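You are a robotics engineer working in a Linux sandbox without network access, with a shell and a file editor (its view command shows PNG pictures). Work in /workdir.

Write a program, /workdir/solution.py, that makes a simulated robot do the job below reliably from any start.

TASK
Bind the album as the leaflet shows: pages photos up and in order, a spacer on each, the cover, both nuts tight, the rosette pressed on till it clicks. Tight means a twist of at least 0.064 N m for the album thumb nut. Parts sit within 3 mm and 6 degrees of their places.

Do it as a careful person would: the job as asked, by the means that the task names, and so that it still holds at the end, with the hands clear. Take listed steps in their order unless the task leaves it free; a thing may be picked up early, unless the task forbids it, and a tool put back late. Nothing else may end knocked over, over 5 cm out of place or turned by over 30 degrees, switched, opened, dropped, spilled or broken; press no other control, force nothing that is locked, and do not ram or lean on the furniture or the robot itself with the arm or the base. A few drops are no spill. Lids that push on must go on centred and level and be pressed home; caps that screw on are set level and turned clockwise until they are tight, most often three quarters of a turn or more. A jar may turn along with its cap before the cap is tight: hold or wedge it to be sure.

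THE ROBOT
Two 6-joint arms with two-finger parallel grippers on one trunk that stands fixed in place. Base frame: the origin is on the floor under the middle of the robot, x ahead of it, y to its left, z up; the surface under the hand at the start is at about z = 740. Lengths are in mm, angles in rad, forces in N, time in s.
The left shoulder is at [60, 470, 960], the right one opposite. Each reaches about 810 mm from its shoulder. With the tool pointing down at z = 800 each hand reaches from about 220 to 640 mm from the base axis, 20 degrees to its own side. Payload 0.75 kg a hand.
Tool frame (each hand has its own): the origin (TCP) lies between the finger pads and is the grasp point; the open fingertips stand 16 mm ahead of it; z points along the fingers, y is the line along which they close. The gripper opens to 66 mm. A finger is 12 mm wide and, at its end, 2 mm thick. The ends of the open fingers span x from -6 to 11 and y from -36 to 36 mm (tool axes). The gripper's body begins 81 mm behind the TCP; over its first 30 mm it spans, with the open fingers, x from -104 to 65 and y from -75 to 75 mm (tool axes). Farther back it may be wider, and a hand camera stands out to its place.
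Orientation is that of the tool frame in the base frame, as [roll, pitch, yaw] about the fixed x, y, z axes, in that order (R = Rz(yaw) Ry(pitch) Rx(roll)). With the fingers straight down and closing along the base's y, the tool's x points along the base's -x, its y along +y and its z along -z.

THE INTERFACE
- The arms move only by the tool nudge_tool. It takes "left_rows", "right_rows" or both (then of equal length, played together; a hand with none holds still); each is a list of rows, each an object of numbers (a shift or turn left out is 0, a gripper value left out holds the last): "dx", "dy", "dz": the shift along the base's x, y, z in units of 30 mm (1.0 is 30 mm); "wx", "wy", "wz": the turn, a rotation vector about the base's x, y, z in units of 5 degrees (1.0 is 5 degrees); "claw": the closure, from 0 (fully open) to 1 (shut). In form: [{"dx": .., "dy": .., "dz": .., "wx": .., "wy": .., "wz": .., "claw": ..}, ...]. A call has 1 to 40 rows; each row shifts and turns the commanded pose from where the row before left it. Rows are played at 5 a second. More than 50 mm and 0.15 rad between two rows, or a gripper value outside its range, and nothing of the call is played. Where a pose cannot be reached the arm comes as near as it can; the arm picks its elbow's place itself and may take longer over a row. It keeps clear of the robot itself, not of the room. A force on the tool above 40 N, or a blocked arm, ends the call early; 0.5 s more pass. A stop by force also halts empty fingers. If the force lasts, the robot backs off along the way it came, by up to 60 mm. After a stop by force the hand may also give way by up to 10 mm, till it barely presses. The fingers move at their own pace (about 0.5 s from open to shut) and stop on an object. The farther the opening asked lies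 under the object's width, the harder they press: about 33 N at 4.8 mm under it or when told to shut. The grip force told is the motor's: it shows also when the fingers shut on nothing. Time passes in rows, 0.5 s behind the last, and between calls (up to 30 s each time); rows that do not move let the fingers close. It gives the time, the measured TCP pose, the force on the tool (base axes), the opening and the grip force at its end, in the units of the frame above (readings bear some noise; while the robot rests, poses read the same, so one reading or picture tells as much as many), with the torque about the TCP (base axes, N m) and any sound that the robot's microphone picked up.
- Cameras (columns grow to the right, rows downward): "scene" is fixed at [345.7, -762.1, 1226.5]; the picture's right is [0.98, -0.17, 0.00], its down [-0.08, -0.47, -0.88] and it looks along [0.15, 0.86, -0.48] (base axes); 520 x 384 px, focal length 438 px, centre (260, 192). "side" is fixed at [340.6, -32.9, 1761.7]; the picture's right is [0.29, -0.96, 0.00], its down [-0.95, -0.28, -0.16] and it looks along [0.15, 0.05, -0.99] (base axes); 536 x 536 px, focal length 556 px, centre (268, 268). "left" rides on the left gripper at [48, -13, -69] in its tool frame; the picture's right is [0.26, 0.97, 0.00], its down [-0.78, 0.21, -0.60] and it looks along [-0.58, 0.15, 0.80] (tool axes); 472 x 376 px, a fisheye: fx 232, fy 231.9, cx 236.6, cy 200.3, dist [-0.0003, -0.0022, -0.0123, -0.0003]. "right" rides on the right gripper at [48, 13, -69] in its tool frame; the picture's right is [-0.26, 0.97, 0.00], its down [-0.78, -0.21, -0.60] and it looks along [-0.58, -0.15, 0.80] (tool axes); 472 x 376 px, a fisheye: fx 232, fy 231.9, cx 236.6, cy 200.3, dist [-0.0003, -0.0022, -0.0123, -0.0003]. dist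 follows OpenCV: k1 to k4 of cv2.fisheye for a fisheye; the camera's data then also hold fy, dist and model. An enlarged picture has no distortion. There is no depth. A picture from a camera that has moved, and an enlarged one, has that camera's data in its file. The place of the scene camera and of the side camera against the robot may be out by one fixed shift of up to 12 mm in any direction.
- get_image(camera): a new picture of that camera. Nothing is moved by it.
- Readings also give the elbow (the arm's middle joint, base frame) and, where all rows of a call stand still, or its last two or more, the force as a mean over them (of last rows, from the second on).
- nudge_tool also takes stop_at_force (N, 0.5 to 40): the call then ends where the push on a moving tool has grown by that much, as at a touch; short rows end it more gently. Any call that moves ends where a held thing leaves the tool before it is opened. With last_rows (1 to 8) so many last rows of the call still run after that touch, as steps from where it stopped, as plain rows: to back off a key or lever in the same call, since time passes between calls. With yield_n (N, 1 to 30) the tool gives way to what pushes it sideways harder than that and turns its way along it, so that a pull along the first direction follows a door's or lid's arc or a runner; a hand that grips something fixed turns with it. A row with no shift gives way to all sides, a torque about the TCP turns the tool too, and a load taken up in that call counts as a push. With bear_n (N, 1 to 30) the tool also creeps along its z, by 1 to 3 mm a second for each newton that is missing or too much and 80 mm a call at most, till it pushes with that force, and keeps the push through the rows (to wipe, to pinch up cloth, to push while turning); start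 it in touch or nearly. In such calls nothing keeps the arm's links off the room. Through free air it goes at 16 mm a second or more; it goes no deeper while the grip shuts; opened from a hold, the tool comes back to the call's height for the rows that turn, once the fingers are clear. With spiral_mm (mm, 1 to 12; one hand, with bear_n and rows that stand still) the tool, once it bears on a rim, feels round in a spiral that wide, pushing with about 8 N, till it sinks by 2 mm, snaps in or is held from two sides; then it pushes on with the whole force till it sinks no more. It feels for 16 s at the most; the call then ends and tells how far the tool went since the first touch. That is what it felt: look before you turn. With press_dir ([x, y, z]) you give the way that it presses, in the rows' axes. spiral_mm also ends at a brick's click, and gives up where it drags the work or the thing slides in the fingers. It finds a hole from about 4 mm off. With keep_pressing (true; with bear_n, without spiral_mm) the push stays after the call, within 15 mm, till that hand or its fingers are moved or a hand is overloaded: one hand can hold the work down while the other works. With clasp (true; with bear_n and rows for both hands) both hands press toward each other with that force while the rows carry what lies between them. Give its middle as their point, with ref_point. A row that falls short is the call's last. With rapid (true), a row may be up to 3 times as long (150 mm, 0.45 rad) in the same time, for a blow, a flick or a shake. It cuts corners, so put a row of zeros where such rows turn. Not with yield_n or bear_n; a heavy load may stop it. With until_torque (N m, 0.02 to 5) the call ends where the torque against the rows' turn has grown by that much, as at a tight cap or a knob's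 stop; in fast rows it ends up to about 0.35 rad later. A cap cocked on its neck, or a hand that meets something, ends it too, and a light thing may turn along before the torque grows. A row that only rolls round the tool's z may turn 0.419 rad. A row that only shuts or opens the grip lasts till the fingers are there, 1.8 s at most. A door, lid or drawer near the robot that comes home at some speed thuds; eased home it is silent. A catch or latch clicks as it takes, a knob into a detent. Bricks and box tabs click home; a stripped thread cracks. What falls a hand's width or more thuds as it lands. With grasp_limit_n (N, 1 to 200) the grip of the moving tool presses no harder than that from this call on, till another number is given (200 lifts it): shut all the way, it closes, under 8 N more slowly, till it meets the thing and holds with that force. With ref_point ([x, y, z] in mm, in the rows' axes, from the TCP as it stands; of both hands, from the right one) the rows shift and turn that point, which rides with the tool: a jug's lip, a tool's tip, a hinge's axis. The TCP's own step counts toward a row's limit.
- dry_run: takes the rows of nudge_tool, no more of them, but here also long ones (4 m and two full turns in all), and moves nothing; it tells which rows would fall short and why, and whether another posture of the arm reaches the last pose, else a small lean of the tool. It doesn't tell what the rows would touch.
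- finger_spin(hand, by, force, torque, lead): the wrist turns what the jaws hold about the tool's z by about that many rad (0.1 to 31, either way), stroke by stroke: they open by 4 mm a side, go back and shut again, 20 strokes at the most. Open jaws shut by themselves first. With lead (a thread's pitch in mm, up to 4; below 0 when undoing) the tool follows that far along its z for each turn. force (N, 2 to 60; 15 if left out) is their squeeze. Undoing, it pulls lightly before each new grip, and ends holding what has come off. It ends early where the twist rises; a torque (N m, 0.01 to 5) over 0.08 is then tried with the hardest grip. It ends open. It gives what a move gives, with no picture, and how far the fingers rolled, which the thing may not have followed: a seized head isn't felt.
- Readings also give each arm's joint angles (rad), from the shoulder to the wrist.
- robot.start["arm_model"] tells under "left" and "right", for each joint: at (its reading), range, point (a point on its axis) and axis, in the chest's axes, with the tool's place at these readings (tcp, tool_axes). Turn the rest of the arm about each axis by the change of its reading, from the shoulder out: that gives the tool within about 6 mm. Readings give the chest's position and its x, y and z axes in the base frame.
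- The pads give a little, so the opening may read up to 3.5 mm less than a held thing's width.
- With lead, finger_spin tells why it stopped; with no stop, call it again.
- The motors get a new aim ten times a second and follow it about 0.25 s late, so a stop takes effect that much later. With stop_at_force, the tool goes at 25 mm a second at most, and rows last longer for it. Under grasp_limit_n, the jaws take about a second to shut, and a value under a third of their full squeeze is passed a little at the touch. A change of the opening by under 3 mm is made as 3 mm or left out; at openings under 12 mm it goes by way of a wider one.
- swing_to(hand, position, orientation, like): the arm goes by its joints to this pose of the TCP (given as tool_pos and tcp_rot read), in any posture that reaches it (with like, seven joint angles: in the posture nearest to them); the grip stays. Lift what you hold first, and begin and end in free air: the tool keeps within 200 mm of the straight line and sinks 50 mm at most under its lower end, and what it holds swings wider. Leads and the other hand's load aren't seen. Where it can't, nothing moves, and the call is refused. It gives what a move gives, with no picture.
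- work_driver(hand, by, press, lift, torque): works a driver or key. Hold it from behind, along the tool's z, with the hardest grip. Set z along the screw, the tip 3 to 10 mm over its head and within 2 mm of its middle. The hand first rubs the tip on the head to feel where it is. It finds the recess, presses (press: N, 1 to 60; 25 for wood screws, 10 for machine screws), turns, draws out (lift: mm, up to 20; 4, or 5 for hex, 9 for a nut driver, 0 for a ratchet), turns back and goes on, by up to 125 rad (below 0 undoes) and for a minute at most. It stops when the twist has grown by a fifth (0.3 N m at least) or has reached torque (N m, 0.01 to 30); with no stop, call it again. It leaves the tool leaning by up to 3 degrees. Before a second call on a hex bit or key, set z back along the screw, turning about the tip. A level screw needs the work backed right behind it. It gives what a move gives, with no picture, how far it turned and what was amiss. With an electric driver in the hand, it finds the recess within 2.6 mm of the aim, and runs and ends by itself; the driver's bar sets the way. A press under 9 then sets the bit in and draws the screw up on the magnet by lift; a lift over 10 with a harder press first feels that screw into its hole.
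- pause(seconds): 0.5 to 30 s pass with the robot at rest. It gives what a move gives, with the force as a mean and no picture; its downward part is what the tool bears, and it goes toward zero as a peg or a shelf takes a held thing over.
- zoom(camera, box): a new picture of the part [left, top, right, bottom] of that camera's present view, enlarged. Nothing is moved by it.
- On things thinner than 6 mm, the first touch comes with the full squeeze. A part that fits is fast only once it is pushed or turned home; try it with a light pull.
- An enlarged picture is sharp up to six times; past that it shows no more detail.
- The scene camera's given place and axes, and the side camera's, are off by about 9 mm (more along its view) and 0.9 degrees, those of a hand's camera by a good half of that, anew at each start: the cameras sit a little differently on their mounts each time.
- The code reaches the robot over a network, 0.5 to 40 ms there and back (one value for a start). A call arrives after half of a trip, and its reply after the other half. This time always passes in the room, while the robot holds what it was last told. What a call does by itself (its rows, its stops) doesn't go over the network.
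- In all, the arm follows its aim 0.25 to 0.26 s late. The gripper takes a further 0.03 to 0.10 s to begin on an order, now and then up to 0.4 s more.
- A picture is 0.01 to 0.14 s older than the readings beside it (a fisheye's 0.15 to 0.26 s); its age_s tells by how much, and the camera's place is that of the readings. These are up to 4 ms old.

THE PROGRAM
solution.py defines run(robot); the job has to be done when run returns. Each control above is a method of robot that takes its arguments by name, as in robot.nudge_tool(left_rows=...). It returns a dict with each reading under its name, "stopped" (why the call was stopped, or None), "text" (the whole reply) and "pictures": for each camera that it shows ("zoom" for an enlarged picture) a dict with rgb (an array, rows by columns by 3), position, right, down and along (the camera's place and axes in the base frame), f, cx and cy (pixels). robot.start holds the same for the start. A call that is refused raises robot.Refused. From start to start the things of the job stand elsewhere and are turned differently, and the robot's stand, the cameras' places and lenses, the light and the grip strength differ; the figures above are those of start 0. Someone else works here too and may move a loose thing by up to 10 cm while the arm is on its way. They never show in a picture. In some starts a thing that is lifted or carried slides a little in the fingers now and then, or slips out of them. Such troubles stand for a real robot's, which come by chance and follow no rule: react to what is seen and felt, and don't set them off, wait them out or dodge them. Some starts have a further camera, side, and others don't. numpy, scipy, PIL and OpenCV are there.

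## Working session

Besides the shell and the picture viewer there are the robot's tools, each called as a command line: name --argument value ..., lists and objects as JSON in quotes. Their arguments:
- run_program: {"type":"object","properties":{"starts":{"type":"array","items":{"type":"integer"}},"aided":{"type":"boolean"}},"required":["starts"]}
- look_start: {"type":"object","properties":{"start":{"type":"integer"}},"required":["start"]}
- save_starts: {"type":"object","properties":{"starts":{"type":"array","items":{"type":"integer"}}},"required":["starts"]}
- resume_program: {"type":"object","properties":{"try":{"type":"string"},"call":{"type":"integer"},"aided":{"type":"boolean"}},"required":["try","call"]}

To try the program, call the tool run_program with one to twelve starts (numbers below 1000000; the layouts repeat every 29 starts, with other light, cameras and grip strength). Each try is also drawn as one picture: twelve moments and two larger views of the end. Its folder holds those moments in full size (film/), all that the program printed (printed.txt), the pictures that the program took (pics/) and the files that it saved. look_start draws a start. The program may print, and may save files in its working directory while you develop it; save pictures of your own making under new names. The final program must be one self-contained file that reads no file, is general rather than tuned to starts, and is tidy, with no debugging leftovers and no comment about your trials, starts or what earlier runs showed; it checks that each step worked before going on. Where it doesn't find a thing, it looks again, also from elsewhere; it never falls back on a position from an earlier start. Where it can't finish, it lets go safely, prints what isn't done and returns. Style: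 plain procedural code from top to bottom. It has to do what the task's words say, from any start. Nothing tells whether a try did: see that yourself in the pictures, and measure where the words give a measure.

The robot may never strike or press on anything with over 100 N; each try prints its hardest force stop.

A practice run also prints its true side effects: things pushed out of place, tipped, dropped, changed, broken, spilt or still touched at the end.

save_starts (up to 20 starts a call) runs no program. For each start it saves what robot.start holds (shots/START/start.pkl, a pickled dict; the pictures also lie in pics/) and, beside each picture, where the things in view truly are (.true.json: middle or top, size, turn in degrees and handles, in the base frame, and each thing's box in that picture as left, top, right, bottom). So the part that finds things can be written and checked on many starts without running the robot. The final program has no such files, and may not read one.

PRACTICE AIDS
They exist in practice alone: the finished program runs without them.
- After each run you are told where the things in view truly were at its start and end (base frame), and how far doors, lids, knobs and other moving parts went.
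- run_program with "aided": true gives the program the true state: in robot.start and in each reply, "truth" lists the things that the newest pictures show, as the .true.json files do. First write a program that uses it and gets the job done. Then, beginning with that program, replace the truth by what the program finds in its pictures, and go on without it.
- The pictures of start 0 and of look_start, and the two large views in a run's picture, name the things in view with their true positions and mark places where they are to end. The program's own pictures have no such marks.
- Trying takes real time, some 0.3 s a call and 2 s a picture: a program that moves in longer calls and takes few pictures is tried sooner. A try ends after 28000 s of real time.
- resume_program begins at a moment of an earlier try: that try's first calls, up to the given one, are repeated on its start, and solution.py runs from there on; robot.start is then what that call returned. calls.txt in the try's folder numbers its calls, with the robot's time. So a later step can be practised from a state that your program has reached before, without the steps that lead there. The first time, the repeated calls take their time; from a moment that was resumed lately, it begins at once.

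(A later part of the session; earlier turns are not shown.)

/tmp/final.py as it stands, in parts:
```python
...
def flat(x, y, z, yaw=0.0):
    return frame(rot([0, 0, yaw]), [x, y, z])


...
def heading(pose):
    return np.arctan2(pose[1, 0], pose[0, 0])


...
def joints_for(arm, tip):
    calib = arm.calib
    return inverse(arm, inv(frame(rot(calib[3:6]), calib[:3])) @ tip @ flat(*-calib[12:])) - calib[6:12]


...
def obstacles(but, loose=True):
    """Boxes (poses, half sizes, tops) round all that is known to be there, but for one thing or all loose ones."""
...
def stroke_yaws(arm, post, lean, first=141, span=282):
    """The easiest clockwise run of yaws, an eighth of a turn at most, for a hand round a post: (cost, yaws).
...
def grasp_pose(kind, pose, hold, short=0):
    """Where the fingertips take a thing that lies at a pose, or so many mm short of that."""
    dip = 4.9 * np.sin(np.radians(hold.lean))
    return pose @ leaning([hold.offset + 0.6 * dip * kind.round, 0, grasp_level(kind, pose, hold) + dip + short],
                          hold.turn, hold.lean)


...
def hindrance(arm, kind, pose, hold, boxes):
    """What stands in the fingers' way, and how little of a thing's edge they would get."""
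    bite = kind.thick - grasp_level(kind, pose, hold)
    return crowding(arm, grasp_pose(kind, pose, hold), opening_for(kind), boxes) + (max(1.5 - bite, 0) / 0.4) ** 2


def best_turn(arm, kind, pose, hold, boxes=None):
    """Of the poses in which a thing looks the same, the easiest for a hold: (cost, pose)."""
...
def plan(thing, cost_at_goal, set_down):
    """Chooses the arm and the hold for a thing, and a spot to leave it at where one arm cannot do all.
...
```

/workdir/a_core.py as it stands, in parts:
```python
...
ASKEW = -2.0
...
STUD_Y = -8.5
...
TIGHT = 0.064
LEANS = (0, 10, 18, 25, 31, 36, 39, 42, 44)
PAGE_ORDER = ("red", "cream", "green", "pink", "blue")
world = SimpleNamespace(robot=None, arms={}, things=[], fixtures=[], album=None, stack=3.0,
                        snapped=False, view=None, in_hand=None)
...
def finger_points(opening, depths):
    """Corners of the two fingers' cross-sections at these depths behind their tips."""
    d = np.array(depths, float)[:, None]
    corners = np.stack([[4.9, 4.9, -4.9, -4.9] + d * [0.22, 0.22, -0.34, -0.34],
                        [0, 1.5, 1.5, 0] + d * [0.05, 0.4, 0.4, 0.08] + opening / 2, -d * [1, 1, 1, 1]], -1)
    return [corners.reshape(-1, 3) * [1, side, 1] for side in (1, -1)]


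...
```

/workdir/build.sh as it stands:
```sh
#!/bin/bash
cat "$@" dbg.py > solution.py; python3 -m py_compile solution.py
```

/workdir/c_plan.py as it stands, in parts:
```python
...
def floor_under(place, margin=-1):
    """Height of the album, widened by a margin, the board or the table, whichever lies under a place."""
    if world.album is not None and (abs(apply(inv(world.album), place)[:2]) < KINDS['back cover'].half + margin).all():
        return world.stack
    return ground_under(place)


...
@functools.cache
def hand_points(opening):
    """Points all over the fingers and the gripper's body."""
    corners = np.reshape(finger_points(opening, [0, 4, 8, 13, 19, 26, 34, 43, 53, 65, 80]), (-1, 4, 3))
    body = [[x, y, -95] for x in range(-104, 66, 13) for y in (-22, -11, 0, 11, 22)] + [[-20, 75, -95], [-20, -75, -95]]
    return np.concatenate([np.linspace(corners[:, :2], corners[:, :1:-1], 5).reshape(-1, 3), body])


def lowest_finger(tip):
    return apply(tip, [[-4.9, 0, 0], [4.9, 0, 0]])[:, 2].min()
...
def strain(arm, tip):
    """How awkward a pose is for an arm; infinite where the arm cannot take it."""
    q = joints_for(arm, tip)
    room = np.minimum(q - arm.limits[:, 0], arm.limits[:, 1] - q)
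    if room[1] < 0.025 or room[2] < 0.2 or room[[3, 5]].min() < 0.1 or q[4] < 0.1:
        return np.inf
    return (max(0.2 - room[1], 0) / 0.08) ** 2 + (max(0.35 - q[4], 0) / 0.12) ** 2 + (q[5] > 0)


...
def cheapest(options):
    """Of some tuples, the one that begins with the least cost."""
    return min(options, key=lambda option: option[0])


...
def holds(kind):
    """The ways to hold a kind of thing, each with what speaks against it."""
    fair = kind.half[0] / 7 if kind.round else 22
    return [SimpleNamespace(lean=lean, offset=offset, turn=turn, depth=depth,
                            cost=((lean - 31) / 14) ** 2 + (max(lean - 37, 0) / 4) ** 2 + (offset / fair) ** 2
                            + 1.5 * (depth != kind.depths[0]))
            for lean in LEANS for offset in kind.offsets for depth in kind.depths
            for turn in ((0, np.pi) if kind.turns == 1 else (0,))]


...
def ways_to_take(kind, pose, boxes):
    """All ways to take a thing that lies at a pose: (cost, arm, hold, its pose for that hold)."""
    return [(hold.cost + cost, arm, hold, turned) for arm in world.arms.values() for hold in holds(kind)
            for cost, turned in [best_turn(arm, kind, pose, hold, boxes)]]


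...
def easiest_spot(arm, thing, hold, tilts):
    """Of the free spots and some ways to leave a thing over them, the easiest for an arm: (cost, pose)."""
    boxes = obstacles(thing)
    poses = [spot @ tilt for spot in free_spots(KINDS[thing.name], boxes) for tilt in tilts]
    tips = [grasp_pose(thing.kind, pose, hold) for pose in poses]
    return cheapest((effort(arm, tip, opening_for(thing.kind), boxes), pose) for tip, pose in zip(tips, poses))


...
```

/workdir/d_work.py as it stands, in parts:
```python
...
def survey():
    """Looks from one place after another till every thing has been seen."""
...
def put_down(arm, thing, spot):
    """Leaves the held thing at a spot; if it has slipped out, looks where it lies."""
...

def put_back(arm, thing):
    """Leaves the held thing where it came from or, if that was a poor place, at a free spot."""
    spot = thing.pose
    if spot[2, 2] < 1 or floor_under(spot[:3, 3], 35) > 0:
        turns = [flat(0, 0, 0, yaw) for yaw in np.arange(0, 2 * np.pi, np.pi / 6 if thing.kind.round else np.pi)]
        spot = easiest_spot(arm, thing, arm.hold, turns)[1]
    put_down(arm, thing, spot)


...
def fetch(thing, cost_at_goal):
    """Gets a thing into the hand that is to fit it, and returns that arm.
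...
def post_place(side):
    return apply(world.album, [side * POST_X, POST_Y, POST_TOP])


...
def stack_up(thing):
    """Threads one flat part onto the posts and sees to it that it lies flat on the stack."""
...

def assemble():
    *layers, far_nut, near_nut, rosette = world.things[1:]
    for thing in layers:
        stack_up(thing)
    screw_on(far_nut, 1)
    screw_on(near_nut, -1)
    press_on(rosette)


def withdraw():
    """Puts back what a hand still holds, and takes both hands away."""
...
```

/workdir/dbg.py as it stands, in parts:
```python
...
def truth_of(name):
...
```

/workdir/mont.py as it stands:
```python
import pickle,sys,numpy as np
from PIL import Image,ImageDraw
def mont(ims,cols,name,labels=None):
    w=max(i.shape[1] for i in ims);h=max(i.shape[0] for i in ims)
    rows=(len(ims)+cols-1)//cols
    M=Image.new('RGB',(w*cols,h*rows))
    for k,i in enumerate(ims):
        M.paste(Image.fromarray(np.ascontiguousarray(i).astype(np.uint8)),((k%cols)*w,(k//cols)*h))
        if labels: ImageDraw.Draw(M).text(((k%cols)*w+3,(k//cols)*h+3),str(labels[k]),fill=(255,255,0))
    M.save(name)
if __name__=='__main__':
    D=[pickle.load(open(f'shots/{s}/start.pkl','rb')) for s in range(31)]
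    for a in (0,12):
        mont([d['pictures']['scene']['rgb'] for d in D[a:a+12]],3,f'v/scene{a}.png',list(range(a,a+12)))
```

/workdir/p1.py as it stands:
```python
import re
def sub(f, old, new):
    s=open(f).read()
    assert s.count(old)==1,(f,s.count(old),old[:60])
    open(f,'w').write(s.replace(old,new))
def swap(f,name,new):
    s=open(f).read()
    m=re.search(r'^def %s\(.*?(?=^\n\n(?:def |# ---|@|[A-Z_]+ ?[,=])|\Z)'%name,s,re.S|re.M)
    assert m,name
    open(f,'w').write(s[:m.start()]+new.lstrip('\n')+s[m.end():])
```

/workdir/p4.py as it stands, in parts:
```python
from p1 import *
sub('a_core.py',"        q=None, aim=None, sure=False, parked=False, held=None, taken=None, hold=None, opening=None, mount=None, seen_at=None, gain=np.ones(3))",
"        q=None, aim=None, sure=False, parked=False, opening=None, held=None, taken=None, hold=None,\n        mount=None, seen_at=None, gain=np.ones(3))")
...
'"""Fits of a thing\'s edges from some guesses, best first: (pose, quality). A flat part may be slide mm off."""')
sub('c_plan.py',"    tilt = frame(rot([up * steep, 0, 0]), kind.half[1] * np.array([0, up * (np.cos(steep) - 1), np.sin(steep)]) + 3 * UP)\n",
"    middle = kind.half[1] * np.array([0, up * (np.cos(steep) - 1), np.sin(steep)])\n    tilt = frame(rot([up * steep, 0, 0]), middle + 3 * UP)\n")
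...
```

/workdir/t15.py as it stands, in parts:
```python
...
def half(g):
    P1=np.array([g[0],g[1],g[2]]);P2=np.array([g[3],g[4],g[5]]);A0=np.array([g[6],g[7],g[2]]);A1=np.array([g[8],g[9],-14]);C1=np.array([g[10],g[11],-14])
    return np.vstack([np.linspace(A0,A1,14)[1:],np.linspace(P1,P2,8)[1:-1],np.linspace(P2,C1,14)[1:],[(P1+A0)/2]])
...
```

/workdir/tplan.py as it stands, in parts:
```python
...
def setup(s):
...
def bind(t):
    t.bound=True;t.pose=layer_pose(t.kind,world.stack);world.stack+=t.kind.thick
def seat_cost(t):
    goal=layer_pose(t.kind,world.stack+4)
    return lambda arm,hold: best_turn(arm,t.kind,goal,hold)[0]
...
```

```bash
cd /workdir && cat t42.py | head -70; cat t70.py | head -60; nproc
```

```text
from lib import *
run=sys.argv[1]
X,V=load(run)
ims=[cv2.resize(V[int(n)].picture['rgb'],None,fx=1.5,fy=1.5,interpolation=cv2.INTER_CUBIC) for n in sys.argv[2:]]
mont(ims,min(3,len(ims)),'v/a.png',sys.argv[2:])
import tplan
from tplan import *
G=tplan.__dict__
REC=[(0,0,{})]
S=SimpleNamespace(rows=0,calls=0)
def play(arm,aims,openings,**kw):
    assert len(aims)==len(openings),(len(aims),len(openings))
    arm.aim=aims[-1]; arm.q=aims[-1]+hang(arm,aims[-1])[0]; S.rows+=len(aims); S.calls+=1
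    o=[x for x in openings if x is not None]
    if o: arm.opening=max(o[-1],17 if o[-1]<12 else 0)
    if kw.get('x') is None and sys._getframe(1).f_code.co_name=='press': world.snapped=True
    return {'stopped':None,arm.name+'_torque':[0,0,0.0],arm.name+'_force':[0,0,0],'clock':0,arm.name+'_grasp_force':33}
def swing(arm,q): arm.aim=q;arm.q=q+hang(arm,q)[0];arm.sure=True
def grip(arm,o,limit=200): arm.opening=o if o>0 else 2*CUR.kind.half[1]-1
def look(arm): return SimpleNamespace(tip=tip_pose(arm))
def measure_hold(arm,t,trusting=False): return True
def sight(v,t): return True
def find_brass(v,p): return p,0.9
def refine(view,kind,g,*a):
    j=sys._getframe(2).f_locals['job']
    return [(flat(*j.post[:2],max(36-0.8*j.turns,31)),1)]
import lib
for g in (G,lib.__dict__): g.update(REC=REC,play=play,swing=swing,grip=grip,look=look,measure_hold=measure_hold,sight=sight,find_brass=find_brass,refine=refine,nut_truth=lambda r:'')
setup(int(sys.argv[1]))
for a in world.arms.values(): swing(a,joints_for(a,base_pose(a)@leaning([320,a.side*290,856],0,5)));a.opening=66;a.seen_at=a.q
for t in world.things[1:12]: bind(t)
for t,side in zip(world.things[12:14],(1,-1)):
    CUR=t; screw_on(t,side); print('ROWS',S)
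CUR=world.things[14]; press_on(CUR); withdraw()
2
```

```bash
cd /workdir && cat tplan.py; ls t*.py | tr '\n' ' '; grep -l tplan t*.py
```

```text
from lib import *
import json,glob
exec(open('/workdir/d_work.py').read())
def truth_of(n): return ''
def setup(s):
    T={}
    for f in glob.glob(f'shots/{s}/pics/*.true.json'):
        for t in json.load(open(f))['things']: T[(t['name'],tuple(t['centre']))]=t
    st=pickle.load(open(f'shots/{s}/start.pkl','rb'))
    B=np.array([k[1] for k in T if 'back' in k[0]][0][:2])+[55,0]
    for n in('left','right'):
        a=world.arms[n]=make_arm(st,n);a.calib[:2]=-B
    world.things=[];world.album=flat(-55,0,0);world.stack=3
    world.fixtures=[(world.album @ flat(a * x, b * y, 0), half, 8) for a in (1, -1) for b in (1, -1) for x, y, half in ((56, 34, (14.5, 4.5)), (66, 26, (4.5, 12.5)))]
    def add(n,x,y,z): 
        t=SimpleNamespace(name=n,kind=KINDS[n],pose=flat(x,y,z),bound=False,misses=[],shoves=[]);world.things.append(t)
        if n=='spacer': world.fixtures+=[(t.pose@flat(e*52,0,0),(2,24),7) for e in(1,-1)]
        elif z==7: world.fixtures+=[(t.pose@flat(e*30,0,0),(2,20),7) for e in(1,-1)]
    add('back cover',-55,0,0)
    for i,(c,p) in enumerate(zip(PAGE_ORDER,((75,245),(-80,155),(-80,335),(75,155),(-80,245)))): add(c+' page',*p,7);add('spacer',-80,-150-48*i,7)
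    add('front cover',75,-155,7)
    for w in('nut','rosette'):
        for n,c in T:
            if w in n:
                x,y=c[0]-B[0],c[1]-B[1]; e=(abs(np.r_[x,y])-BOARD_HALF).max()
                add(w,x,y,ASKEW if -1<e<KINDS[w].half[0]+1 else ground_under(np.r_[x,y]))
    return B
def bind(t):
    t.bound=True;t.pose=layer_pose(t.kind,world.stack);world.stack+=t.kind.thick
def seat_cost(t):
    goal=layer_pose(t.kind,world.stack+4)
    return lambda arm,hold: best_turn(arm,t.kind,goal,hold)[0]
if __name__=='__main__':
  for s in map(int,sys.argv[2:]):
    print('START',s,setup(s));t0=time.time()
    for t in world.things[1:12]:
        if 's' in sys.argv[1] and (t.name!='spacer' or world.stack in(5,25)):
            c,arm,hold,pose,spot=plan(t,seat_cost(t),False)
            if spot is not None: t.pose=spot;plan(t,seat_cost(t),False)
        bind(t)
    for t,side in zip(world.things[12:],(1,-1,0)) if 'n' in sys.argv[1] else ():
        if side:
            def cost(arm,hold):
                c=len(stroke_yaws(arm, post_place(side), hold.lean)); return 200/c if c>6 else np.inf
        else: cost=lambda arm,hold: best_turn(arm,t.kind,world.album@flat(0,STUD_Y,31),hold)[0]
        print('   at',t.pose[:3,3],end='')
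        c,arm,hold,pose,spot=plan(t,cost,t.pose[2,3]==ASKEW)
        if spot is not None: t.pose=spot;print('      ',end='');c,arm,hold,pose,spot=plan(t,cost,False)
        if side: print('      count',len(stroke_yaws(arm, post_place(side), hold.lean)))
        t.bound=True;t.pose=flat(*post_place(side)[:2],31)
    print(time.time()-t0)
t1.py t10.py t100.py t101.py t102.py t103.py t104.py t105.py t106.py t107.py t108.py t11.py t12.py t120.py t121.py t13.py t14.py t15.py t16.py t17.py t18.py t19.py t2.py t20.py t21.py t22.py t23.py t24.py t25.py t26.py t27.py t28.py t29.py t3.py t30.py t31.py t32.py t33.py t34.py t35.py t36.py t37.py t38.py t39.py t4.py t40.py t41.py t42.py t43.py t44.py t45.py t46.py t47.py t48.py t49.py t5.py t50.py t51.py t52.py t53.py t54.py t55.py t56.py t57.py t58.py t59.py t6.py t60.py t61.py t62.py t63.py t64.py t64b.py t65.py t66.py t67.py t68.py t69.py t7.py t70.py t71.py t72.py t73.py t74.py t75.py t76.py t77.py t78.py t79.py t8.py t80.py t81.py t82.py t83.py t84.py t85.py t9.py t90.py t91.py t92.py t93.py t94.py t95.py t96.py t97.py t98.py t99.py tplan.py t57.py
t68.py
t69.py
t70.py
```

```bash
cd /workdir && ls *_v44.py && for f in a_core b_see c_plan d_work; do cmp $f.py ${f}_v44.py; done
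cat > t122.py <<'E'
from tplan import *
def prs(*a,**k): pass
import lib, tplan
for s in range(29):
    setup(s); out=[]
    def show(t,cost,askew=False):
        lib.print=prs
        c,arm,hold,pose,spot=plan(t,cost,askew)
        h=hindrance(arm,t.kind,pose,hold,obstacles(t))
        q=joints_for(arm,grasp_pose(t.kind,pose,hold))
        print(s,t.name,t.pose[:2,3].round(),arm.name,hold.lean,round(hold.offset,1),round(hold.turn),hold.depth,np.degrees(heading(pose)).round(),None if spot is None else spot[:2,3].round(),'#',round(c,1),round(h,1),round(arm.limits[1,1]-q[1],3),flush=True)
        if spot is not None: t.pose=spot; show(t,cost)
    for t in world.things[1:12]:
        if s in (0,2,5,8,13,16,28): show(t,seat_cost(t))
        bind(t)
    for t,side in zip(world.things[12:],(1,-1,0)):
        post=post_place(side); memo={}
        def cost(arm,hold):
            k=(arm.name,hold.lean)
            if k not in memo: memo[k]=2*stroke_yaws(arm,post,hold.lean)[0] if side else best_turn(arm,t.kind,world.album@flat(0,STUD_Y,31),hold)[0]
            return memo[k]
        show(t,cost,t.pose[2,3]==ASKEW)
        t.bound=True;t.pose=flat(*post[:2],31)
E
time python3 t122.py > plans_old.txt; grep -E "rosette" plans_old.txt
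```

```text
a_core_v44.py
b_see_v44.py
c_plan_v44.py
d_work_v44.py
final_v44.py
0 rosette [  73. -292.] right 31 0 0 -1.5 0.0 None # 0.1 0.0 0.338
1 rosette [ 130. -272.] right 36 0 0 -1.5 15.0 None # 0.3 0.0 0.192
2 rosette [ 127. -302.] right 31 0 0 -1.5 0.0 None # 0.0 0.0 0.247
3 rosette [ 138. -246.] right 36 0 0 -1.5 7.0 None # 0.2 0.0 0.188
4 rosette [ 117. -351.] right 31 0 0 -1.5 0.0 None # 0.1 0.0 0.278
5 rosette [  49. -328.] right 31 0 0 -1.5 0.0 None # 0.1 0.0 0.358
6 rosette [ 169. -240.] right 42 -5.0 0 -1.5 15.0 [-125.  -74.] # 19.0 1.1 0.035
6 rosette [-125.  -74.] left 31 0 0 -1.5 -8.0 None # 0.0 0.0 0.228
7 rosette [ 117. -285.] right 31 0 0 -1.5 0.0 None # 0.2 0.0 0.188
8 rosette [ 151. -263.] right 42 0 0 -1.5 15.0 None # 7.6 0.0 0.034
9 rosette [ 119. -303.] right 31 0 0 -1.5 0.0 None # 0.1 0.0 0.21
10 rosette [ 120. -288.] right 31 0 0 -1.5 7.0 None # 0.2 0.0 0.202
11 rosette [ 156. -270.] right 42 0 0 -1.5 15.0 None # 7.7 0.0 0.03
12 rosette [  61. -241.] right 39 0 0 -1.5 0.0 None # 2.5 0.0 0.228
13 rosette [ 110. -311.] right 31 0 0 -1.5 0.0 None # 0.0 0.0 0.35
14 rosette [  99. -369.] right 31 0 0 -1.5 -8.0 None # 0.2 0.0 0.335
15 rosette [  73. -323.] right 31 0 0 -1.5 0.0 None # 0.1 0.0 0.375
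16 rosette [  59. -337.] right 31 0 0 -1.5 0.0 None # 0.1 0.0 0.337
17 rosette [ 108. -325.] right 31 0 0 -1.5 0.0 None # 0.1 0.0 0.277
18 rosette [  86. -300.] right 31 0 0 -1.5 0.0 None # 0.1 0.0 0.312
19 rosette [ 118. -235.] right 31 0 0 -1.5 7.0 None # 0.0 0.0 0.206
20 rosette [  70. -335.] right 31 0 0 -1.5 0.0 None # 0.0 0.0 0.439
21 rosette [  91. -352.] right 31 0 0 -1.5 0.0 None # 0.1 0.0 0.357
22 rosette [ 128. -256.] right 36 0 0 -1.5 15.0 None # 0.4 0.0 0.174
23 rosette [  79. -384.] right 31 0 0 -1.5 -15.0 [-125.  -72.] # 7.2 1.1 0.416
23 rosette [-125.  -72.] right 31 0 0 -1.5 0.0 None # 0.0 0.0 0.442
24 rosette [  65. -239.] right 31 0 0 -1.5 0.0 None # 0.1 0.0 0.278
25 rosette [ 126. -329.] right 31 0 0 -1.5 0.0 None # 0.1 0.0 0.223
26 rosette [ 108. -340.] right 31 0 0 -1.5 0.0 None # 0.1 0.0 0.295
27 rosette [  73. -348.] right 31 0 0 -1.5 0.0 None # 0.1 0.0 0.401
28 rosette [  67. -329.] right 39 0 0 -1.5 0.0 None # 2.5 0.0 0.359
real	4m52.161s
user	4m51.792s
sys	0m0.088s
```

```bash
cd /workdir && for f in a_core b_see c_plan d_work; do cmp $f.py ${f}_v44.py; done; wc -l plans_old.txt; cp final_v44.py solution.py; md5sum solution.py; grep -v -E "rosette" plans_old.txt | awk '{ if ($0 ~ / (39|42|44) /) print }' | head -70
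```

```text
223 plans_old.txt
129ca3670a72ddd08095eaffd501b4a8  solution.py
0 green page [-80. 335.] left 39 0 0 5.5 0.0 None # 0.6 0.0 0.737
0 front cover [  75. -155.] right 39 -34 0 5.5 0.0 None # 6.4 0.0 0.206
2 nut [-125.  -72.] left 39 0 0 -2.5 -30.0 None # 3.4 0.0 0.224
3 nut [-125.  -72.] left 39 0 0 -2.5 -30.0 None # 3.4 0.0 0.224
5 red page [ 75. 245.] left 39 -24 0 5.5 0.0 None # 4.5 0.0 0.3
5 cream page [-80. 155.] left 39 -24 0 5.5 0.0 None # 4.1 0.0 0.488
5 green page [-80. 335.] left 39 -24 0 5.5 0.0 None # 3.8 0.0 0.678
5 spacer [ -80. -246.] right 39 -34 0 3 0.0 None # 7.3 0.0 0.626
5 pink page [ 75. 155.] left 39 -34 0 5.5 0.0 None # 3.9 0.0 0.176
5 spacer [ -80. -294.] right 39 -34 0 3 0.0 None # 6.8 0.0 0.67
5 blue page [-80. 245.] left 39 -24 0 5.5 0.0 None # 3.1 0.0 0.603
5 spacer [ -80. -342.] right 39 -34 0 3 0.0 None # 6.4 0.0 0.704
5 front cover [  75. -155.] right 39 -24 0 5.5 0.0 None # 3.3 0.0 0.142
5 nut [-125.  -72.] left 42 0 0 -2.5 -45.0 None # 14.5 0.0 0.185
5 nut [-222. -344.] right 39 0 0 -2.5 0.0 None # 5.3 0.0 0.788
8 spacer [ -80. -150.] left 39 -24 0 3 0.0 None # 5.2 0.0 0.051
8 green page [-80. 335.] left 39 0 0 5.5 0.0 None # 0.6 0.0 0.751
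8 front cover [  75. -155.] right 39 -34 0 5.5 0.0 [-65. -88.] # 12.5 0.0 0.051
13 pink page [ 75. 155.] left 39 -34 0 5.5 0.0 None # 7.4 0.0 0.206
13 spacer [ -80. -342.] right 39 0 0 3 0.0 None # 0.6 0.0 0.749
13 nut [-150. -390.] right 39 0 0 -2.5 -90.0 None # 3.5 0.0 0.583
16 red page [ 75. 245.] left 39 -24 0 5.5 0.0 None # 4.5 0.0 0.3
16 cream page [-80. 155.] left 39 -24 0 5.5 0.0 None # 4.1 0.0 0.488
16 green page [-80. 335.] left 39 -24 0 5.5 0.0 None # 3.8 0.0 0.678
16 spacer [ -80. -246.] right 39 -34 0 3 0.0 None # 7.3 0.0 0.626
16 pink page [ 75. 155.] left 39 -34 0 5.5 0.0 None # 3.9 0.0 0.175
16 spacer [ -80. -294.] right 39 -34 0 3 0.0 None # 6.8 0.0 0.67
16 blue page [-80. 245.] left 39 -24 0 5.5 0.0 None # 3.1 0.0 0.603
16 spacer [ -80. -342.] right 39 -34 0 3 0.0 None # 6.4 0.0 0.704
16 front cover [  75. -155.] right 39 -24 0 5.5 0.0 None # 3.3 0.0 0.143
16 nut [-107.  -85.] left 42 0 0 -2.5 -38.0 None # 17.0 0.2 0.077
19 nut [-125.  -72.] left 39 0 0 -2.5 -30.0 None # 3.4 0.0 0.224
20 nut [-158.  -56.] left 39 0 0 -2.5 -8.0 None # 3.3 0.0 0.192
23 nut [-125.  -72.] left 39 0 0 -2.5 -30.0 None # 3.4 0.0 0.223
28 green page [-80. 335.] left 39 0 0 5.5 0.0 None # 0.6 0.0 0.75
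28 front cover [  75. -155.] right 39 -34 0 5.5 0.0 [-65. -88.] # 12.5 0.0 0.052
```

run_program --starts '[215,216]'

```text
start 215: the program ran to its end; ended at 1919 s after 744 calls; force stops 0; side effects: none; picture: runs/049_start215/film.png
truly, at the start (base frame, mm): red album page middle [635.0, 345.0, 755.0], turned -90.0 degrees; spacer strip middle [480.0, -50.0, 754.0], turned -90.0 degrees; cream album page middle [480.0, 255.0, 755.0], turned -90.0 degrees; spacer strip middle [480.0, -98.0, 754.0], turned -90.0 degrees; green album page middle [480.0, 435.0, 755.0], turned -90.0 degrees; spacer strip middle [480.0, -146.0, 754.0], turned -90.0 degrees; pink album page middle [635.0, 255.0, 755.0], turned -90.0 degrees; spacer strip middle [480.0, -194.0, 754.0], turned -90.0 degrees; blue album page middle [480.0, 345.0, 755.0], turned -90.0 degrees; spacer strip middle [480.0, -242.0, 754.0], turned -90.0 degrees; album front cover middle [635.0, -55.0, 757.0], turned -90.0 degrees; album thumb nut middle [477.0, 29.0, 752.0], turned 113.0 degrees; album thumb nut middle [409.0, 34.0, 752.0], turned 111.0 degrees; red rosette middle [621.0, -141.0, 752.0], turned -34.0 degrees; album back cover middle [505.0, 100.0, 765.0], turned -90.0 degrees; brown project board middle [560.0, 100.0, 746.0], turned -90.0 degrees
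truly, at the end (base frame, mm): red album page middle [511.0, 93.0, 751.0], turned -90.0 degrees; spacer strip middle [511.0, 113.0, 752.0], turned -90.0 degrees; cream album page middle [511.0, 93.0, 756.0], turned -90.0 degrees; spacer strip middle [511.0, 113.0, 757.0], turned -90.0 degrees; green album page middle [511.0, 93.0, 761.0], turned -90.0 degrees; spacer strip middle [511.0, 113.0, 762.0], turned -90.0 degrees; pink album page middle [511.0, 93.0, 766.0], turned -90.0 degrees; spacer strip middle [511.0, 113.0, 767.0], turned -90.0 degrees; blue album page middle [511.0, 93.0, 771.0], turned -90.0 degrees; spacer strip middle [511.0, 113.0, 772.0], turned -90.0 degrees; album front cover middle [511.0, 93.0, 778.0], turned -90.0 degrees; album thumb nut middle [471.0, 113.0, 783.0], turned 125.0 degrees; album thumb nut middle [551.0, 113.0, 783.0], turned 126.0 degrees; red rosette middle [511.0, 84.0, 783.0], turned 11.0 degrees; album back cover middle [511.0, 93.0, 765.0], turned -90.0 degrees; grey basket middle [560.0, -500.0, 780.0], turned 180.0 degrees
The album is bound.

start 216: the program ran to its end; ended at 2004 s after 767 calls; force stops 0; side effects: none; picture: runs/049_start216/film.png
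truly, at the start (base frame, mm): red album page middle [635.0, 195.0, 755.0], turned -90.0 degrees; spacer strip middle [480.0, -200.0, 754.0], turned -90.0 degrees; cream album page middle [480.0, 105.0, 755.0], turned -90.0 degrees; spacer strip middle [480.0, -248.0, 754.0], turned -90.0 degrees; green album page middle [480.0, 285.0, 755.0], turned -90.0 degrees; spacer strip middle [480.0, -296.0, 754.0], turned -90.0 degrees; pink album page middle [635.0, 105.0, 755.0], turned -90.0 degrees; spacer strip middle [480.0, -344.0, 754.0], turned -90.0 degrees; blue album page middle [480.0, 195.0, 755.0], turned -90.0 degrees; spacer strip middle [480.0, -392.0, 754.0], turned -90.0 degrees; album front cover middle [635.0, -205.0, 757.0], turned -90.0 degrees; album thumb nut middle [410.0, -440.0, 746.0], turned -148.0 degrees; album thumb nut middle [449.0, -111.0, 752.0], turned -70.0 degrees; red rosette middle [670.0, -361.0, 752.0], turned 165.0 degrees; album back cover middle [505.0, -50.0, 765.0], turned -90.0 degrees; brown project board middle [560.0, -50.0, 746.0], turned -90.0 degrees
truly, at the end (base frame, mm): red album page middle [508.0, -53.0, 751.0], turned -90.0 degrees; spacer strip middle [508.0, -33.0, 752.0], turned -90.0 degrees; cream album page middle [508.0, -53.0, 756.0], turned -90.0 degrees; spacer strip middle [508.0, -33.0, 757.0], turned -90.0 degrees; green album page middle [508.0, -53.0, 761.0], turned -90.0 degrees; spacer strip middle [508.0, -33.0, 762.0], turned -90.0 degrees; pink album page middle [508.0, -53.0, 766.0], turned -90.0 degrees; spacer strip middle [508.0, -33.0, 767.0], turned -90.0 degrees; blue album page middle [508.0, -53.0, 771.0], turned -90.0 degrees; spacer strip middle [508.0, -33.0, 772.0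], turned -90.0 degrees; album front cover middle [508.0, -52.0, 778.0], turned -89.0 degrees; album thumb nut middle [468.0, -32.0, 783.0], turned -163.0 degrees; album thumb nut middle [548.0, -32.0, 783.0], turned -67.0 degrees; red rosette middle [508.0, -61.0, 783.0], turned 164.0 degrees; album back cover middle [508.0, -52.0, 765.0], turned -90.0 degrees; brown project board middle [563.0, -52.0, 746.0], turned -90.0 degrees
The album is bound.
```

```bash
cd /workdir && cat > p45.py <<'E'
from p1 import *
sub('a_core.py', "LEANS = (0, 10, 18, 25, 31, 36, 39, 42, 44)", "LEANS = (0, 10, 18, 25, 31, 36, 39, 42, 44, 46)")
swap('c_plan.py', 'hand_points', '''
def hand_points(opening):
    """Points all over the fingers, the gripper's body and the bracket that stands out under it."""
    corners = np.reshape(finger_points(opening, [0, 4, 8, 13, 19, 26, 34, 43, 53, 65, 80]), (-1, 4, 3))
    outline = [(x, -95) for x in range(-91, 66, 13)] + [(-100, -99), (-104, -111), (-104, -123), (-107, -138)]
    body = [[x, y, z] for x, z in outline for y in (-22, -11, 0, 11, 22)] + [[-20, 75, -95], [-20, -75, -95]]
    return np.concatenate([np.linspace(corners[:, :2], corners[:, :1:-1], 5).reshape(-1, 3), body])
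''')
sub('c_plan.py', """    if room[1] < 0.025 or room[2] < 0.2 or room[[3, 5]].min() < 0.1 or q[4] < 0.1:
        return np.inf
    return (max(0.2 - room[1], 0) / 0.08) ** 2 + (max(0.35 - q[4], 0) / 0.12) ** 2 + (q[5] > 0)
""", """    if room[1] < 0.008 or room[2] < 0.2 or room[[3, 5]].min() < 0.1 or q[4] < 0.1:
        return np.inf
    stretch = (max(0.2 - room[1], 0) / 0.08) ** 2 + max(0.025 - room[1], 0) / 0.002
    return stretch + (max(0.35 - q[4], 0) / 0.12) ** 2 + (q[5] > 0)
""")
sub('c_plan.py', "fair = kind.half[0] / 7 if kind.round else 22", "fair = 1.3 if kind.round else 22")
E
python3 p45.py && diff c_plan.py c_plan_v44.py; grep -n "LEANS" *_*.py | grep -v _v | grep -v final; time python3 t122.py > plans_new.txt; diff <(cut -d'#' -f1 plans_old.txt) <(cut -d'#' -f1 plans_new.txt) | grep -c '^>'; diff plans_old.txt plans_new.txt | head -120
```

```text
49c49
<     """Points all over the fingers, the gripper's body and the bracket that stands out under it."""
---
>     """Points all over the fingers and the gripper's body."""
51,52c51
<     outline = [(x, -95) for x in range(-91, 66, 13)] + [(-100, -99), (-104, -111), (-104, -123), (-107, -138)]
<     body = [[x, y, z] for x, z in outline for y in (-22, -11, 0, 11, 22)] + [[-20, 75, -95], [-20, -75, -95]]
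---
>     body = [[x, y, -95] for x in range(-104, 66, 13) for y in (-22, -11, 0, 11, 22)] + [[-20, 75, -95], [-20, -75, -95]]
72c71
<     if room[1] < 0.008 or room[2] < 0.2 or room[[3, 5]].min() < 0.1 or q[4] < 0.1:
---
>     if room[1] < 0.025 or room[2] < 0.2 or room[[3, 5]].min() < 0.1 or q[4] < 0.1:
74,75c73
<     stretch = (max(0.2 - room[1], 0) / 0.08) ** 2 + max(0.025 - room[1], 0) / 0.002
<     return stretch + (max(0.35 - q[4], 0) / 0.12) ** 2 + (q[5] > 0)
---
>     return (max(0.2 - room[1], 0) / 0.08) ** 2 + (max(0.35 - q[4], 0) / 0.12) ** 2 + (q[5] > 0)
134c132
<     fair = 1.3 if kind.round else 22
---
>     fair = kind.half[0] / 7 if kind.round else 22
a_core.py:30:LEANS = (0, 10, 18, 25, 31, 36, 39, 42, 44, 46)
c_plan.py:138:            for lean in LEANS for offset in kind.offsets for depth in kind.depths
c_plan.py:215:    grasps = [rim @ leaning([x, 0, 0], turn, lean) for x in (0, -18, 18) for turn in (0, np.pi) for lean in LEANS]
15
17c17
< 0 nut [-186. -310.] right 31 0 0 -2.5 0.0 [-125.  -74.] # 6.6 0.0 0.785
---
> 0 nut [-186. -310.] right 31 0 0 -2.5 -38.0 [-125.  -74.] # 6.7 0.0 0.681
43c43
< 3 nut [-228. -427.] right 31 0 0 -2.5 -53.0 None # 1.0 0.0 0.85
---
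> 3 nut [-228. -427.] right 31 0 0 -2.5 -60.0 None # 1.1 0.0 0.833
51,52c51,52
< 5 spacer [ -80. -150.] right 31 0 0 3 0.0 [-230.  -96.] # 8.9 0.0 0.442
< 5 spacer [-230.  -96.] left 36 -12 0 3 -26.0 None # 1.8 0.0 0.217
---
> 5 spacer [ -80. -150.] right 31 0 0 3 0.0 [-216. -120.] # 9.1 0.0 0.442
> 5 spacer [-216. -120.] left 36 -12 0 3 -52.0 None # 1.9 0.0 0.22
54,55c54
< 5 spacer [ -80. -198.] right 31 0 0 3 0.0 [-230.  -96.] # 8.6 0.0 0.516
< 5 spacer [-230.  -96.] left 36 -12 0 3 -26.0 None # 1.5 0.0 0.217
---
> 5 spacer [ -80. -198.] right 42 -34 0 3 0.0 None # 8.7 0.0 0.562
65c64
< 5 nut [-222. -344.] right 39 0 0 -2.5 0.0 None # 5.3 0.0 0.788
---
> 5 nut [-222. -344.] right 39 0 0 -2.5 -30.0 None # 5.4 0.0 0.732
71c70
< 6 rosette [ 169. -240.] right 42 -5.0 0 -1.5 15.0 [-125.  -74.] # 19.0 1.1 0.035
---
> 6 rosette [ 169. -240.] right 44 0 0 -1.5 15.0 [-125.  -74.] # 15.9 1.1 0.026
93c92
< 8 nut [-192.  -56.] left 31 0 0 -2.5 0.0 None # 0.6 0.0 0.453
---
> 8 nut [-192.  -56.] left 31 0 0 -2.5 45.0 None # 0.8 0.0 0.2
131c130
< 14 nut [-172. -329.] right 31 0 0 -2.5 0.0 [-125.  -74.] # 6.6 0.0 0.788
---
> 14 nut [-172. -329.] right 31 0 0 -2.5 -22.0 [-125.  -74.] # 6.7 0.0 0.735
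142,143c141,142
< 16 spacer [ -80. -150.] right 31 0 0 3 0.0 [-230.  -96.] # 8.9 0.0 0.442
< 16 spacer [-230.  -96.] left 36 -12 0 3 -26.0 None # 1.8 0.0 0.218
---
> 16 spacer [ -80. -150.] right 31 0 0 3 0.0 [-216. -120.] # 9.1 0.0 0.442
> 16 spacer [-216. -120.] left 36 -12 0 3 -52.0 None # 1.9 0.0 0.22
145,146c144
< 16 spacer [ -80. -198.] right 31 0 0 3 0.0 [-230.  -96.] # 8.6 0.0 0.516
< 16 spacer [-230.  -96.] left 36 -12 0 3 -26.0 None # 1.5 0.0 0.218
---
> 16 spacer [ -80. -198.] right 42 -34 0 3 0.0 None # 8.7 0.0 0.562
158c156
< 17 nut [-219.  -37.] left 25 0 0 -2.5 -45.0 None # 0.9 0.0 0.524
---
> 17 nut [-219.  -37.] left 25 0 0 -2.5 -53.0 None # 0.9 0.0 0.529
177c175
< 22 nut [-198. -403.] right 31 0 0 -2.5 -30.0 [-125.  -74.] # 6.7 0.0 0.817
---
> 22 nut [-198. -403.] right 31 0 0 -2.5 -45.0 [-125.  -74.] # 6.7 0.0 0.778
191c189
< 25 nut [-175. -257.] right 31 0 0 -2.5 0.0 [-125.  -74.] # 6.6 0.0 0.712
---
> 25 nut [-175. -257.] right 31 0 0 -2.5 -30.0 [-125.  -74.] # 6.7 0.0 0.619
real	4m17.126s
user	4m17.041s
sys	0m0.092s
```

```bash
cd /workdir && cat > p45b.py <<'E'
from p1 import *
sub('c_plan.py', "[(-100, -99), (-104, -111), (-104, -123), (-107, -138)]", "[(-100, -101)]")
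sub('d_work.py', '''def assemble():
    *layers, far_nut, near_nut, rosette = world.things[1:]
    for thing in layers:
        stack_up(thing)
''', '''def bring_in(thing):
    """Moves a part onto the near side of the board if a small shift of the board would take it out of reach."""
    survey()
    if cheapest(ways_to_take(thing.kind, flat(10, 0, 0) @ thing.pose, obstacles(thing)))[0] > 14:
        arm = fetch(thing, lambda arm, hold: 0)
        put_down(arm, thing, free_spot_for(arm, thing))


def assemble():
    *layers, far_nut, near_nut, rosette = world.things[1:]
    for thing in layers:
        stack_up(thing)
    bring_in(rosette)
''')
swap('d_work.py', 'put_back', '''
def free_spot_for(arm, thing):
    turns = [flat(0, 0, 0, yaw) for yaw in np.arange(0, 2 * np.pi, np.pi / 6 if thing.kind.round else np.pi)]
    return easiest_spot(arm, thing, arm.hold, turns)[1]


def put_back(arm, thing):
    """Leaves the held thing where it came from or, if that was a poor place, at a free spot."""
    poor = thing.pose[2, 2] < 1 or floor_under(thing.pose[:3, 3], 35) > 0
    put_down(arm, thing, free_spot_for(arm, thing) if poor else thing.pose)
''')
E
python3 p45b.py; diff d_work.py d_work_v44.py
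cat > t123.py <<'E'
from tplan import *
for s in range(29):
    setup(s)
    for t in world.things[1:12]: bind(t)
    t=world.things[14]
    c=[cheapest(ways_to_take(t.kind, flat(d,0,0)@t.pose, obstacles(t))) for d in (0,5,10)]
    print(s,t.pose[:2,3],[(round(x[0],1),x[2].lean,round(x[2].offset)) for x in c])
E
python3 t123.py & python3 t122.py > plans_new.txt; wait; diff <(cut -d'#' -f1 plans_old.txt) <(cut -d'#' -f1 plans_new.txt)
```

```text
265,269d264
< def free_spot_for(arm, thing):
<     turns = [flat(0, 0, 0, yaw) for yaw in np.arange(0, 2 * np.pi, np.pi / 6 if thing.kind.round else np.pi)]
<     return easiest_spot(arm, thing, arm.hold, turns)[1]
< 
< 
272,273c267,271
<     poor = thing.pose[2, 2] < 1 or floor_under(thing.pose[:3, 3], 35) > 0
<     put_down(arm, thing, free_spot_for(arm, thing) if poor else thing.pose)
---
>     spot = thing.pose
>     if spot[2, 2] < 1 or floor_under(spot[:3, 3], 35) > 0:
>         turns = [flat(0, 0, 0, yaw) for yaw in np.arange(0, 2 * np.pi, np.pi / 6 if thing.kind.round else np.pi)]
>         spot = easiest_spot(arm, thing, arm.hold, turns)[1]
>     put_down(arm, thing, spot)
762,769d759
< def bring_in(thing):
<     """Moves a part onto the near side of the board if a small shift of the board would take it out of reach."""
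<     survey()
<     if cheapest(ways_to_take(thing.kind, flat(10, 0, 0) @ thing.pose, obstacles(thing)))[0] > 14:
<         arm = fetch(thing, lambda arm, hold: 0)
<         put_down(arm, thing, free_spot_for(arm, thing))
< 
< 
774d763
<     bring_in(rosette)
0 [  73. -292.] [(np.float64(0.0), 31, 0), (np.float64(0.0), 31, 0), (np.float64(0.0), 31, 0)]
1 [ 130. -272.] [(np.float64(0.2), 36, 0), (np.float64(0.3), 36, 0), (np.float64(0.5), 36, 0)]
2 [ 127. -302.] [(np.float64(0.0), 31, 0), (np.float64(0.0), 31, 0), (np.float64(0.0), 31, 0)]
3 [ 138. -246.] [(np.float64(0.2), 36, 0), (np.float64(0.3), 36, 0), (np.float64(0.6), 36, 0)]
4 [ 117. -351.] [(np.float64(0.0), 31, 0), (np.float64(0.0), 31, 0), (np.float64(0.0), 31, 0)]
5 [  49. -328.] [(np.float64(0.0), 31, 0), (np.float64(0.0), 31, 0), (np.float64(0.0), 31, 0)]
6 [ 169. -240.] [(np.float64(9.8), 44, 0), (np.float64(15.4), 46, 0), (np.float64(28.9), 46, -5)]
7 [ 117. -285.] [(np.float64(0.0), 31, 0), (np.float64(0.0), 31, 0), (np.float64(0.2), 36, 0)]
8 [ 151. -263.] [(np.float64(6.5), 42, 0), (np.float64(8.6), 44, 0), (np.float64(11.8), 46, 0)]
9 [ 119. -303.] [(np.float64(0.0), 31, 0), (np.float64(0.0), 31, 0), (np.float64(0.0), 31, 0)]
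10 [ 120. -288.] [(np.float64(0.0), 31, 0), (np.float64(0.1), 31, 0), (np.float64(0.2), 36, 0)]
11 [ 156. -270.] [(np.float64(6.7), 42, 0), (np.float64(9.4), 44, 0), (np.float64(12.8), 46, 0)]
12 [  61. -241.] [(np.float64(0.0), 31, 0), (np.float64(0.0), 31, 0), (np.float64(0.1), 31, 0)]
13 [ 110. -311.] [(np.float64(0.0), 31, 0), (np.float64(0.0), 31, 0), (np.float64(0.0), 31, 0)]
14 [  99. -369.] [(np.float64(0.0), 31, 0), (np.float64(0.0), 31, 0), (np.float64(0.0), 31, 0)]
15 [  73. -323.] [(np.float64(0.0), 31, 0), (np.float64(0.0), 31, 0), (np.float64(0.0), 31, 0)]
16 [  59. -337.] [(np.float64(0.0), 31, 0), (np.float64(0.0), 31, 0), (np.float64(0.0), 31, 0)]
17 [ 108. -325.] [(np.float64(0.0), 31, 0), (np.float64(0.0), 31, 0), (np.float64(0.0), 31, 0)]
18 [  86. -300.] [(np.float64(0.0), 31, 0), (np.float64(0.0), 31, 0), (np.float64(0.0), 31, 0)]
19 [ 118. -235.] [(np.float64(0.0), 31, 0), (np.float64(0.1), 31, 0), (np.float64(0.2), 36, 0)]
20 [  70. -335.] [(np.float64(0.0), 31, 0), (np.float64(0.0), 31, 0), (np.float64(0.0), 31, 0)]
21 [  91. -352.] [(np.float64(0.0), 31, 0), (np.float64(0.0), 31, 0), (np.float64(0.0), 31, 0)]
22 [ 128. -256.] [(np.float64(0.3), 36, 0), (np.float64(0.5), 36, 0), (np.float64(0.8), 36, 0)]
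23 [  79. -384.] [(np.float64(1.2), 31, 0), (np.float64(1.2), 31, 0), (np.float64(1.2), 31, 0)]
24 [  65. -239.] [(np.float64(0.0), 31, 0), (np.float64(0.0), 31, 0), (np.float64(0.0), 31, 0)]
25 [ 126. -329.] [(np.float64(0.0), 31, 0), (np.float64(0.0), 31, 0), (np.float64(0.0), 31, 0)]
26 [ 108. -340.] [(np.float64(0.0), 31, 0), (np.float64(0.0), 31, 0), (np.float64(0.0), 31, 0)]
27 [  73. -348.] [(np.float64(0.0), 31, 0), (np.float64(0.0), 31, 0), (np.float64(0.0), 31, 0)]
28 [  67. -329.] [(np.float64(0.0), 31, 0), (np.float64(0.0), 31, 0), (np.float64(0.0), 31, 0)]
71c71
< 6 rosette [ 169. -240.] right 42 -5.0 0 -1.5 15.0 [-125.  -74.] 
---
> 6 rosette [ 169. -240.] right 44 0 0 -1.5 15.0 [-125.  -74.] 
```

```bash
cd /workdir && cat > e13.py <<'E'


RESUME = ('046_start209', 44, 'trial')
def trial():
    thing = world.things[14]
    bring_in(thing)
    print('BROUGHT', thing.pose[:3, 3], truth_of('rosette'))
    withdraw()
E
./build.sh a_core.py b_see.py c_plan.py d_work.py e13.py
```

```text
(no output)
```

resume_program --try "046_start209" --call 44 --aided true

```text
start 209: the program ran to its end; ended at 156 s after 29 calls; force stops 0; side effects: none; picture: runs/050_start209/film.png
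truly, at the start (base frame, mm): red album page middle [635.0, 295.0, 755.0], turned -90.0 degrees; spacer strip middle [480.0, -100.0, 754.0], turned -90.0 degrees; cream album page middle [480.0, 205.0, 755.0], turned -90.0 degrees; spacer strip middle [480.0, -148.0, 754.0], turned -90.0 degrees; green album page middle [480.0, 385.0, 755.0], turned -90.0 degrees; spacer strip middle [480.0, -196.0, 754.0], turned -90.0 degrees; pink album page middle [635.0, 205.0, 755.0], turned -90.0 degrees; spacer strip middle [480.0, -244.0, 754.0], turned -90.0 degrees; blue album page middle [480.0, 295.0, 755.0], turned -90.0 degrees; spacer strip middle [480.0, -292.0, 754.0], turned -90.0 degrees; album front cover middle [635.0, -105.0, 757.0], turned -90.0 degrees; album thumb nut middle [571.0, -181.0, 752.0], turned -81.0 degrees; album thumb nut middle [554.0, -358.0, 746.0], turned -99.0 degrees; red rosette middle [729.0, -190.0, 750.0], turned -102.0 degrees; album back cover middle [505.0, 50.0, 765.0], turned -90.0 degrees; brown project board middle [560.0, 50.0, 746.0], turned -90.0 degrees
truly, at the end (base frame, mm): red album page middle [635.0, 295.0, 755.0], turned -90.0 degrees; spacer strip middle [480.0, -100.0, 754.0], turned -90.0 degrees; cream album page middle [480.0, 205.0, 755.0], turned -90.0 degrees; spacer strip middle [480.0, -148.0, 754.0], turned -90.0 degrees; green album page middle [480.0, 385.0, 755.0], turned -90.0 degrees; spacer strip middle [480.0, -196.0, 754.0], turned -90.0 degrees; pink album page middle [635.0, 205.0, 755.0], turned -90.0 degrees; spacer strip middle [480.0, -244.0, 754.0], turned -90.0 degrees; blue album page middle [480.0, 295.0, 755.0], turned -90.0 degrees; spacer strip middle [480.0, -292.0, 754.0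], turned -90.0 degrees; album front cover middle [635.0, -105.0, 757.0], turned -90.0 degrees; album thumb nut middle [571.0, -181.0, 752.0], turned -81.0 degrees; album thumb nut middle [554.0, -358.0, 746.0], turned -99.0 degrees; red rosette middle [435.0, -44.0, 752.0], turned -87.0 degrees; album back cover middle [505.0, 50.0, 765.0], turned -90.0 degrees; brown project board middle [560.0, 50.0, 746.0], turned -90.0 degrees
  plan rosette 17.9 right [46, 0, 0, -1.5] 15.0 (array([-125.,  -73.,    0.]), np.float64(0.0)) hind 1.1
  sight rosette 1.0 1.0 [  1.3   1.4  -2.5   5.9 147.   -0. ]
  pick rosette [-0.7  1.9 -0.3 -4.4 -4.9  1.9] [-0.8  2.4  0.1  2.6  1.   3.6] 29.4
  release [-0.9 -0.1  0.9  4.9 -1.9  2. ]
  plan rosette 0.0 right [31, 0, 0, -1.5] 0.0 None hind 0.0
  sight rosette 1.0 1.0 [-1.  -0.5  1.4 15.9  4.1  0. ]
  pick rosette [ 0.1  0.7  0.8  4.5 -3.6  1.8] [-0.1  0.3  0.5  2.7 -2.1  2.9] 29.4
  release [ 0.2  0.1  1.6 -0.9 -0.9  2.2]
BROUGHT [-125.    -96.74    0.  ] T [-125  -94    6] y3 t0 |
calls 73 real 57 00:17 00:18 
..........................................................................................................................................................................................................................................................................................................................................................................................................................................................................................................................................................................................................................................................................................................................................................................................................................................................................................................................................................................................................................................................................................................................................................................................................................................................................................................................................................................................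..................................................................................................................................................................
```

```bash
cd /workdir && d=$(ls -d runs/* | tail -1); echo $d; grep -v '^\.\.\.' $d/printed.txt | cut -c1-220; sed -i "s/'046_start209', 44/'046_start6', 60/" e13.py; ./build.sh a_core.py b_see.py c_plan.py d_work.py e13.py
```

```text
runs/050_start209
  plan rosette 17.9 right [46, 0, 0, -1.5] 15.0 (array([-125.,  -73.,    0.]), np.float64(0.0)) hind 1.1
  sight rosette 1.0 1.0 [  1.3   1.4  -2.5   5.9 147.   -0. ]
  pick rosette [-0.7  1.9 -0.3 -4.4 -4.9  1.9] [-0.8  2.4  0.1  2.6  1.   3.6] 29.4
  release [-0.9 -0.1  0.9  4.9 -1.9  2. ]
  plan rosette 0.0 right [31, 0, 0, -1.5] 0.0 None hind 0.0
  sight rosette 1.0 1.0 [-1.  -0.5  1.4 15.9  4.1  0. ]
  pick rosette [ 0.1  0.7  0.8  4.5 -3.6  1.8] [-0.1  0.3  0.5  2.7 -2.1  2.9] 29.4
  release [ 0.2  0.1  1.6 -0.9 -0.9  2.2]
BROUGHT [-125.    -96.74    0.  ] T [-125  -94    6] y3 t0 |
calls 73 real 57 00:17 00:18 
```

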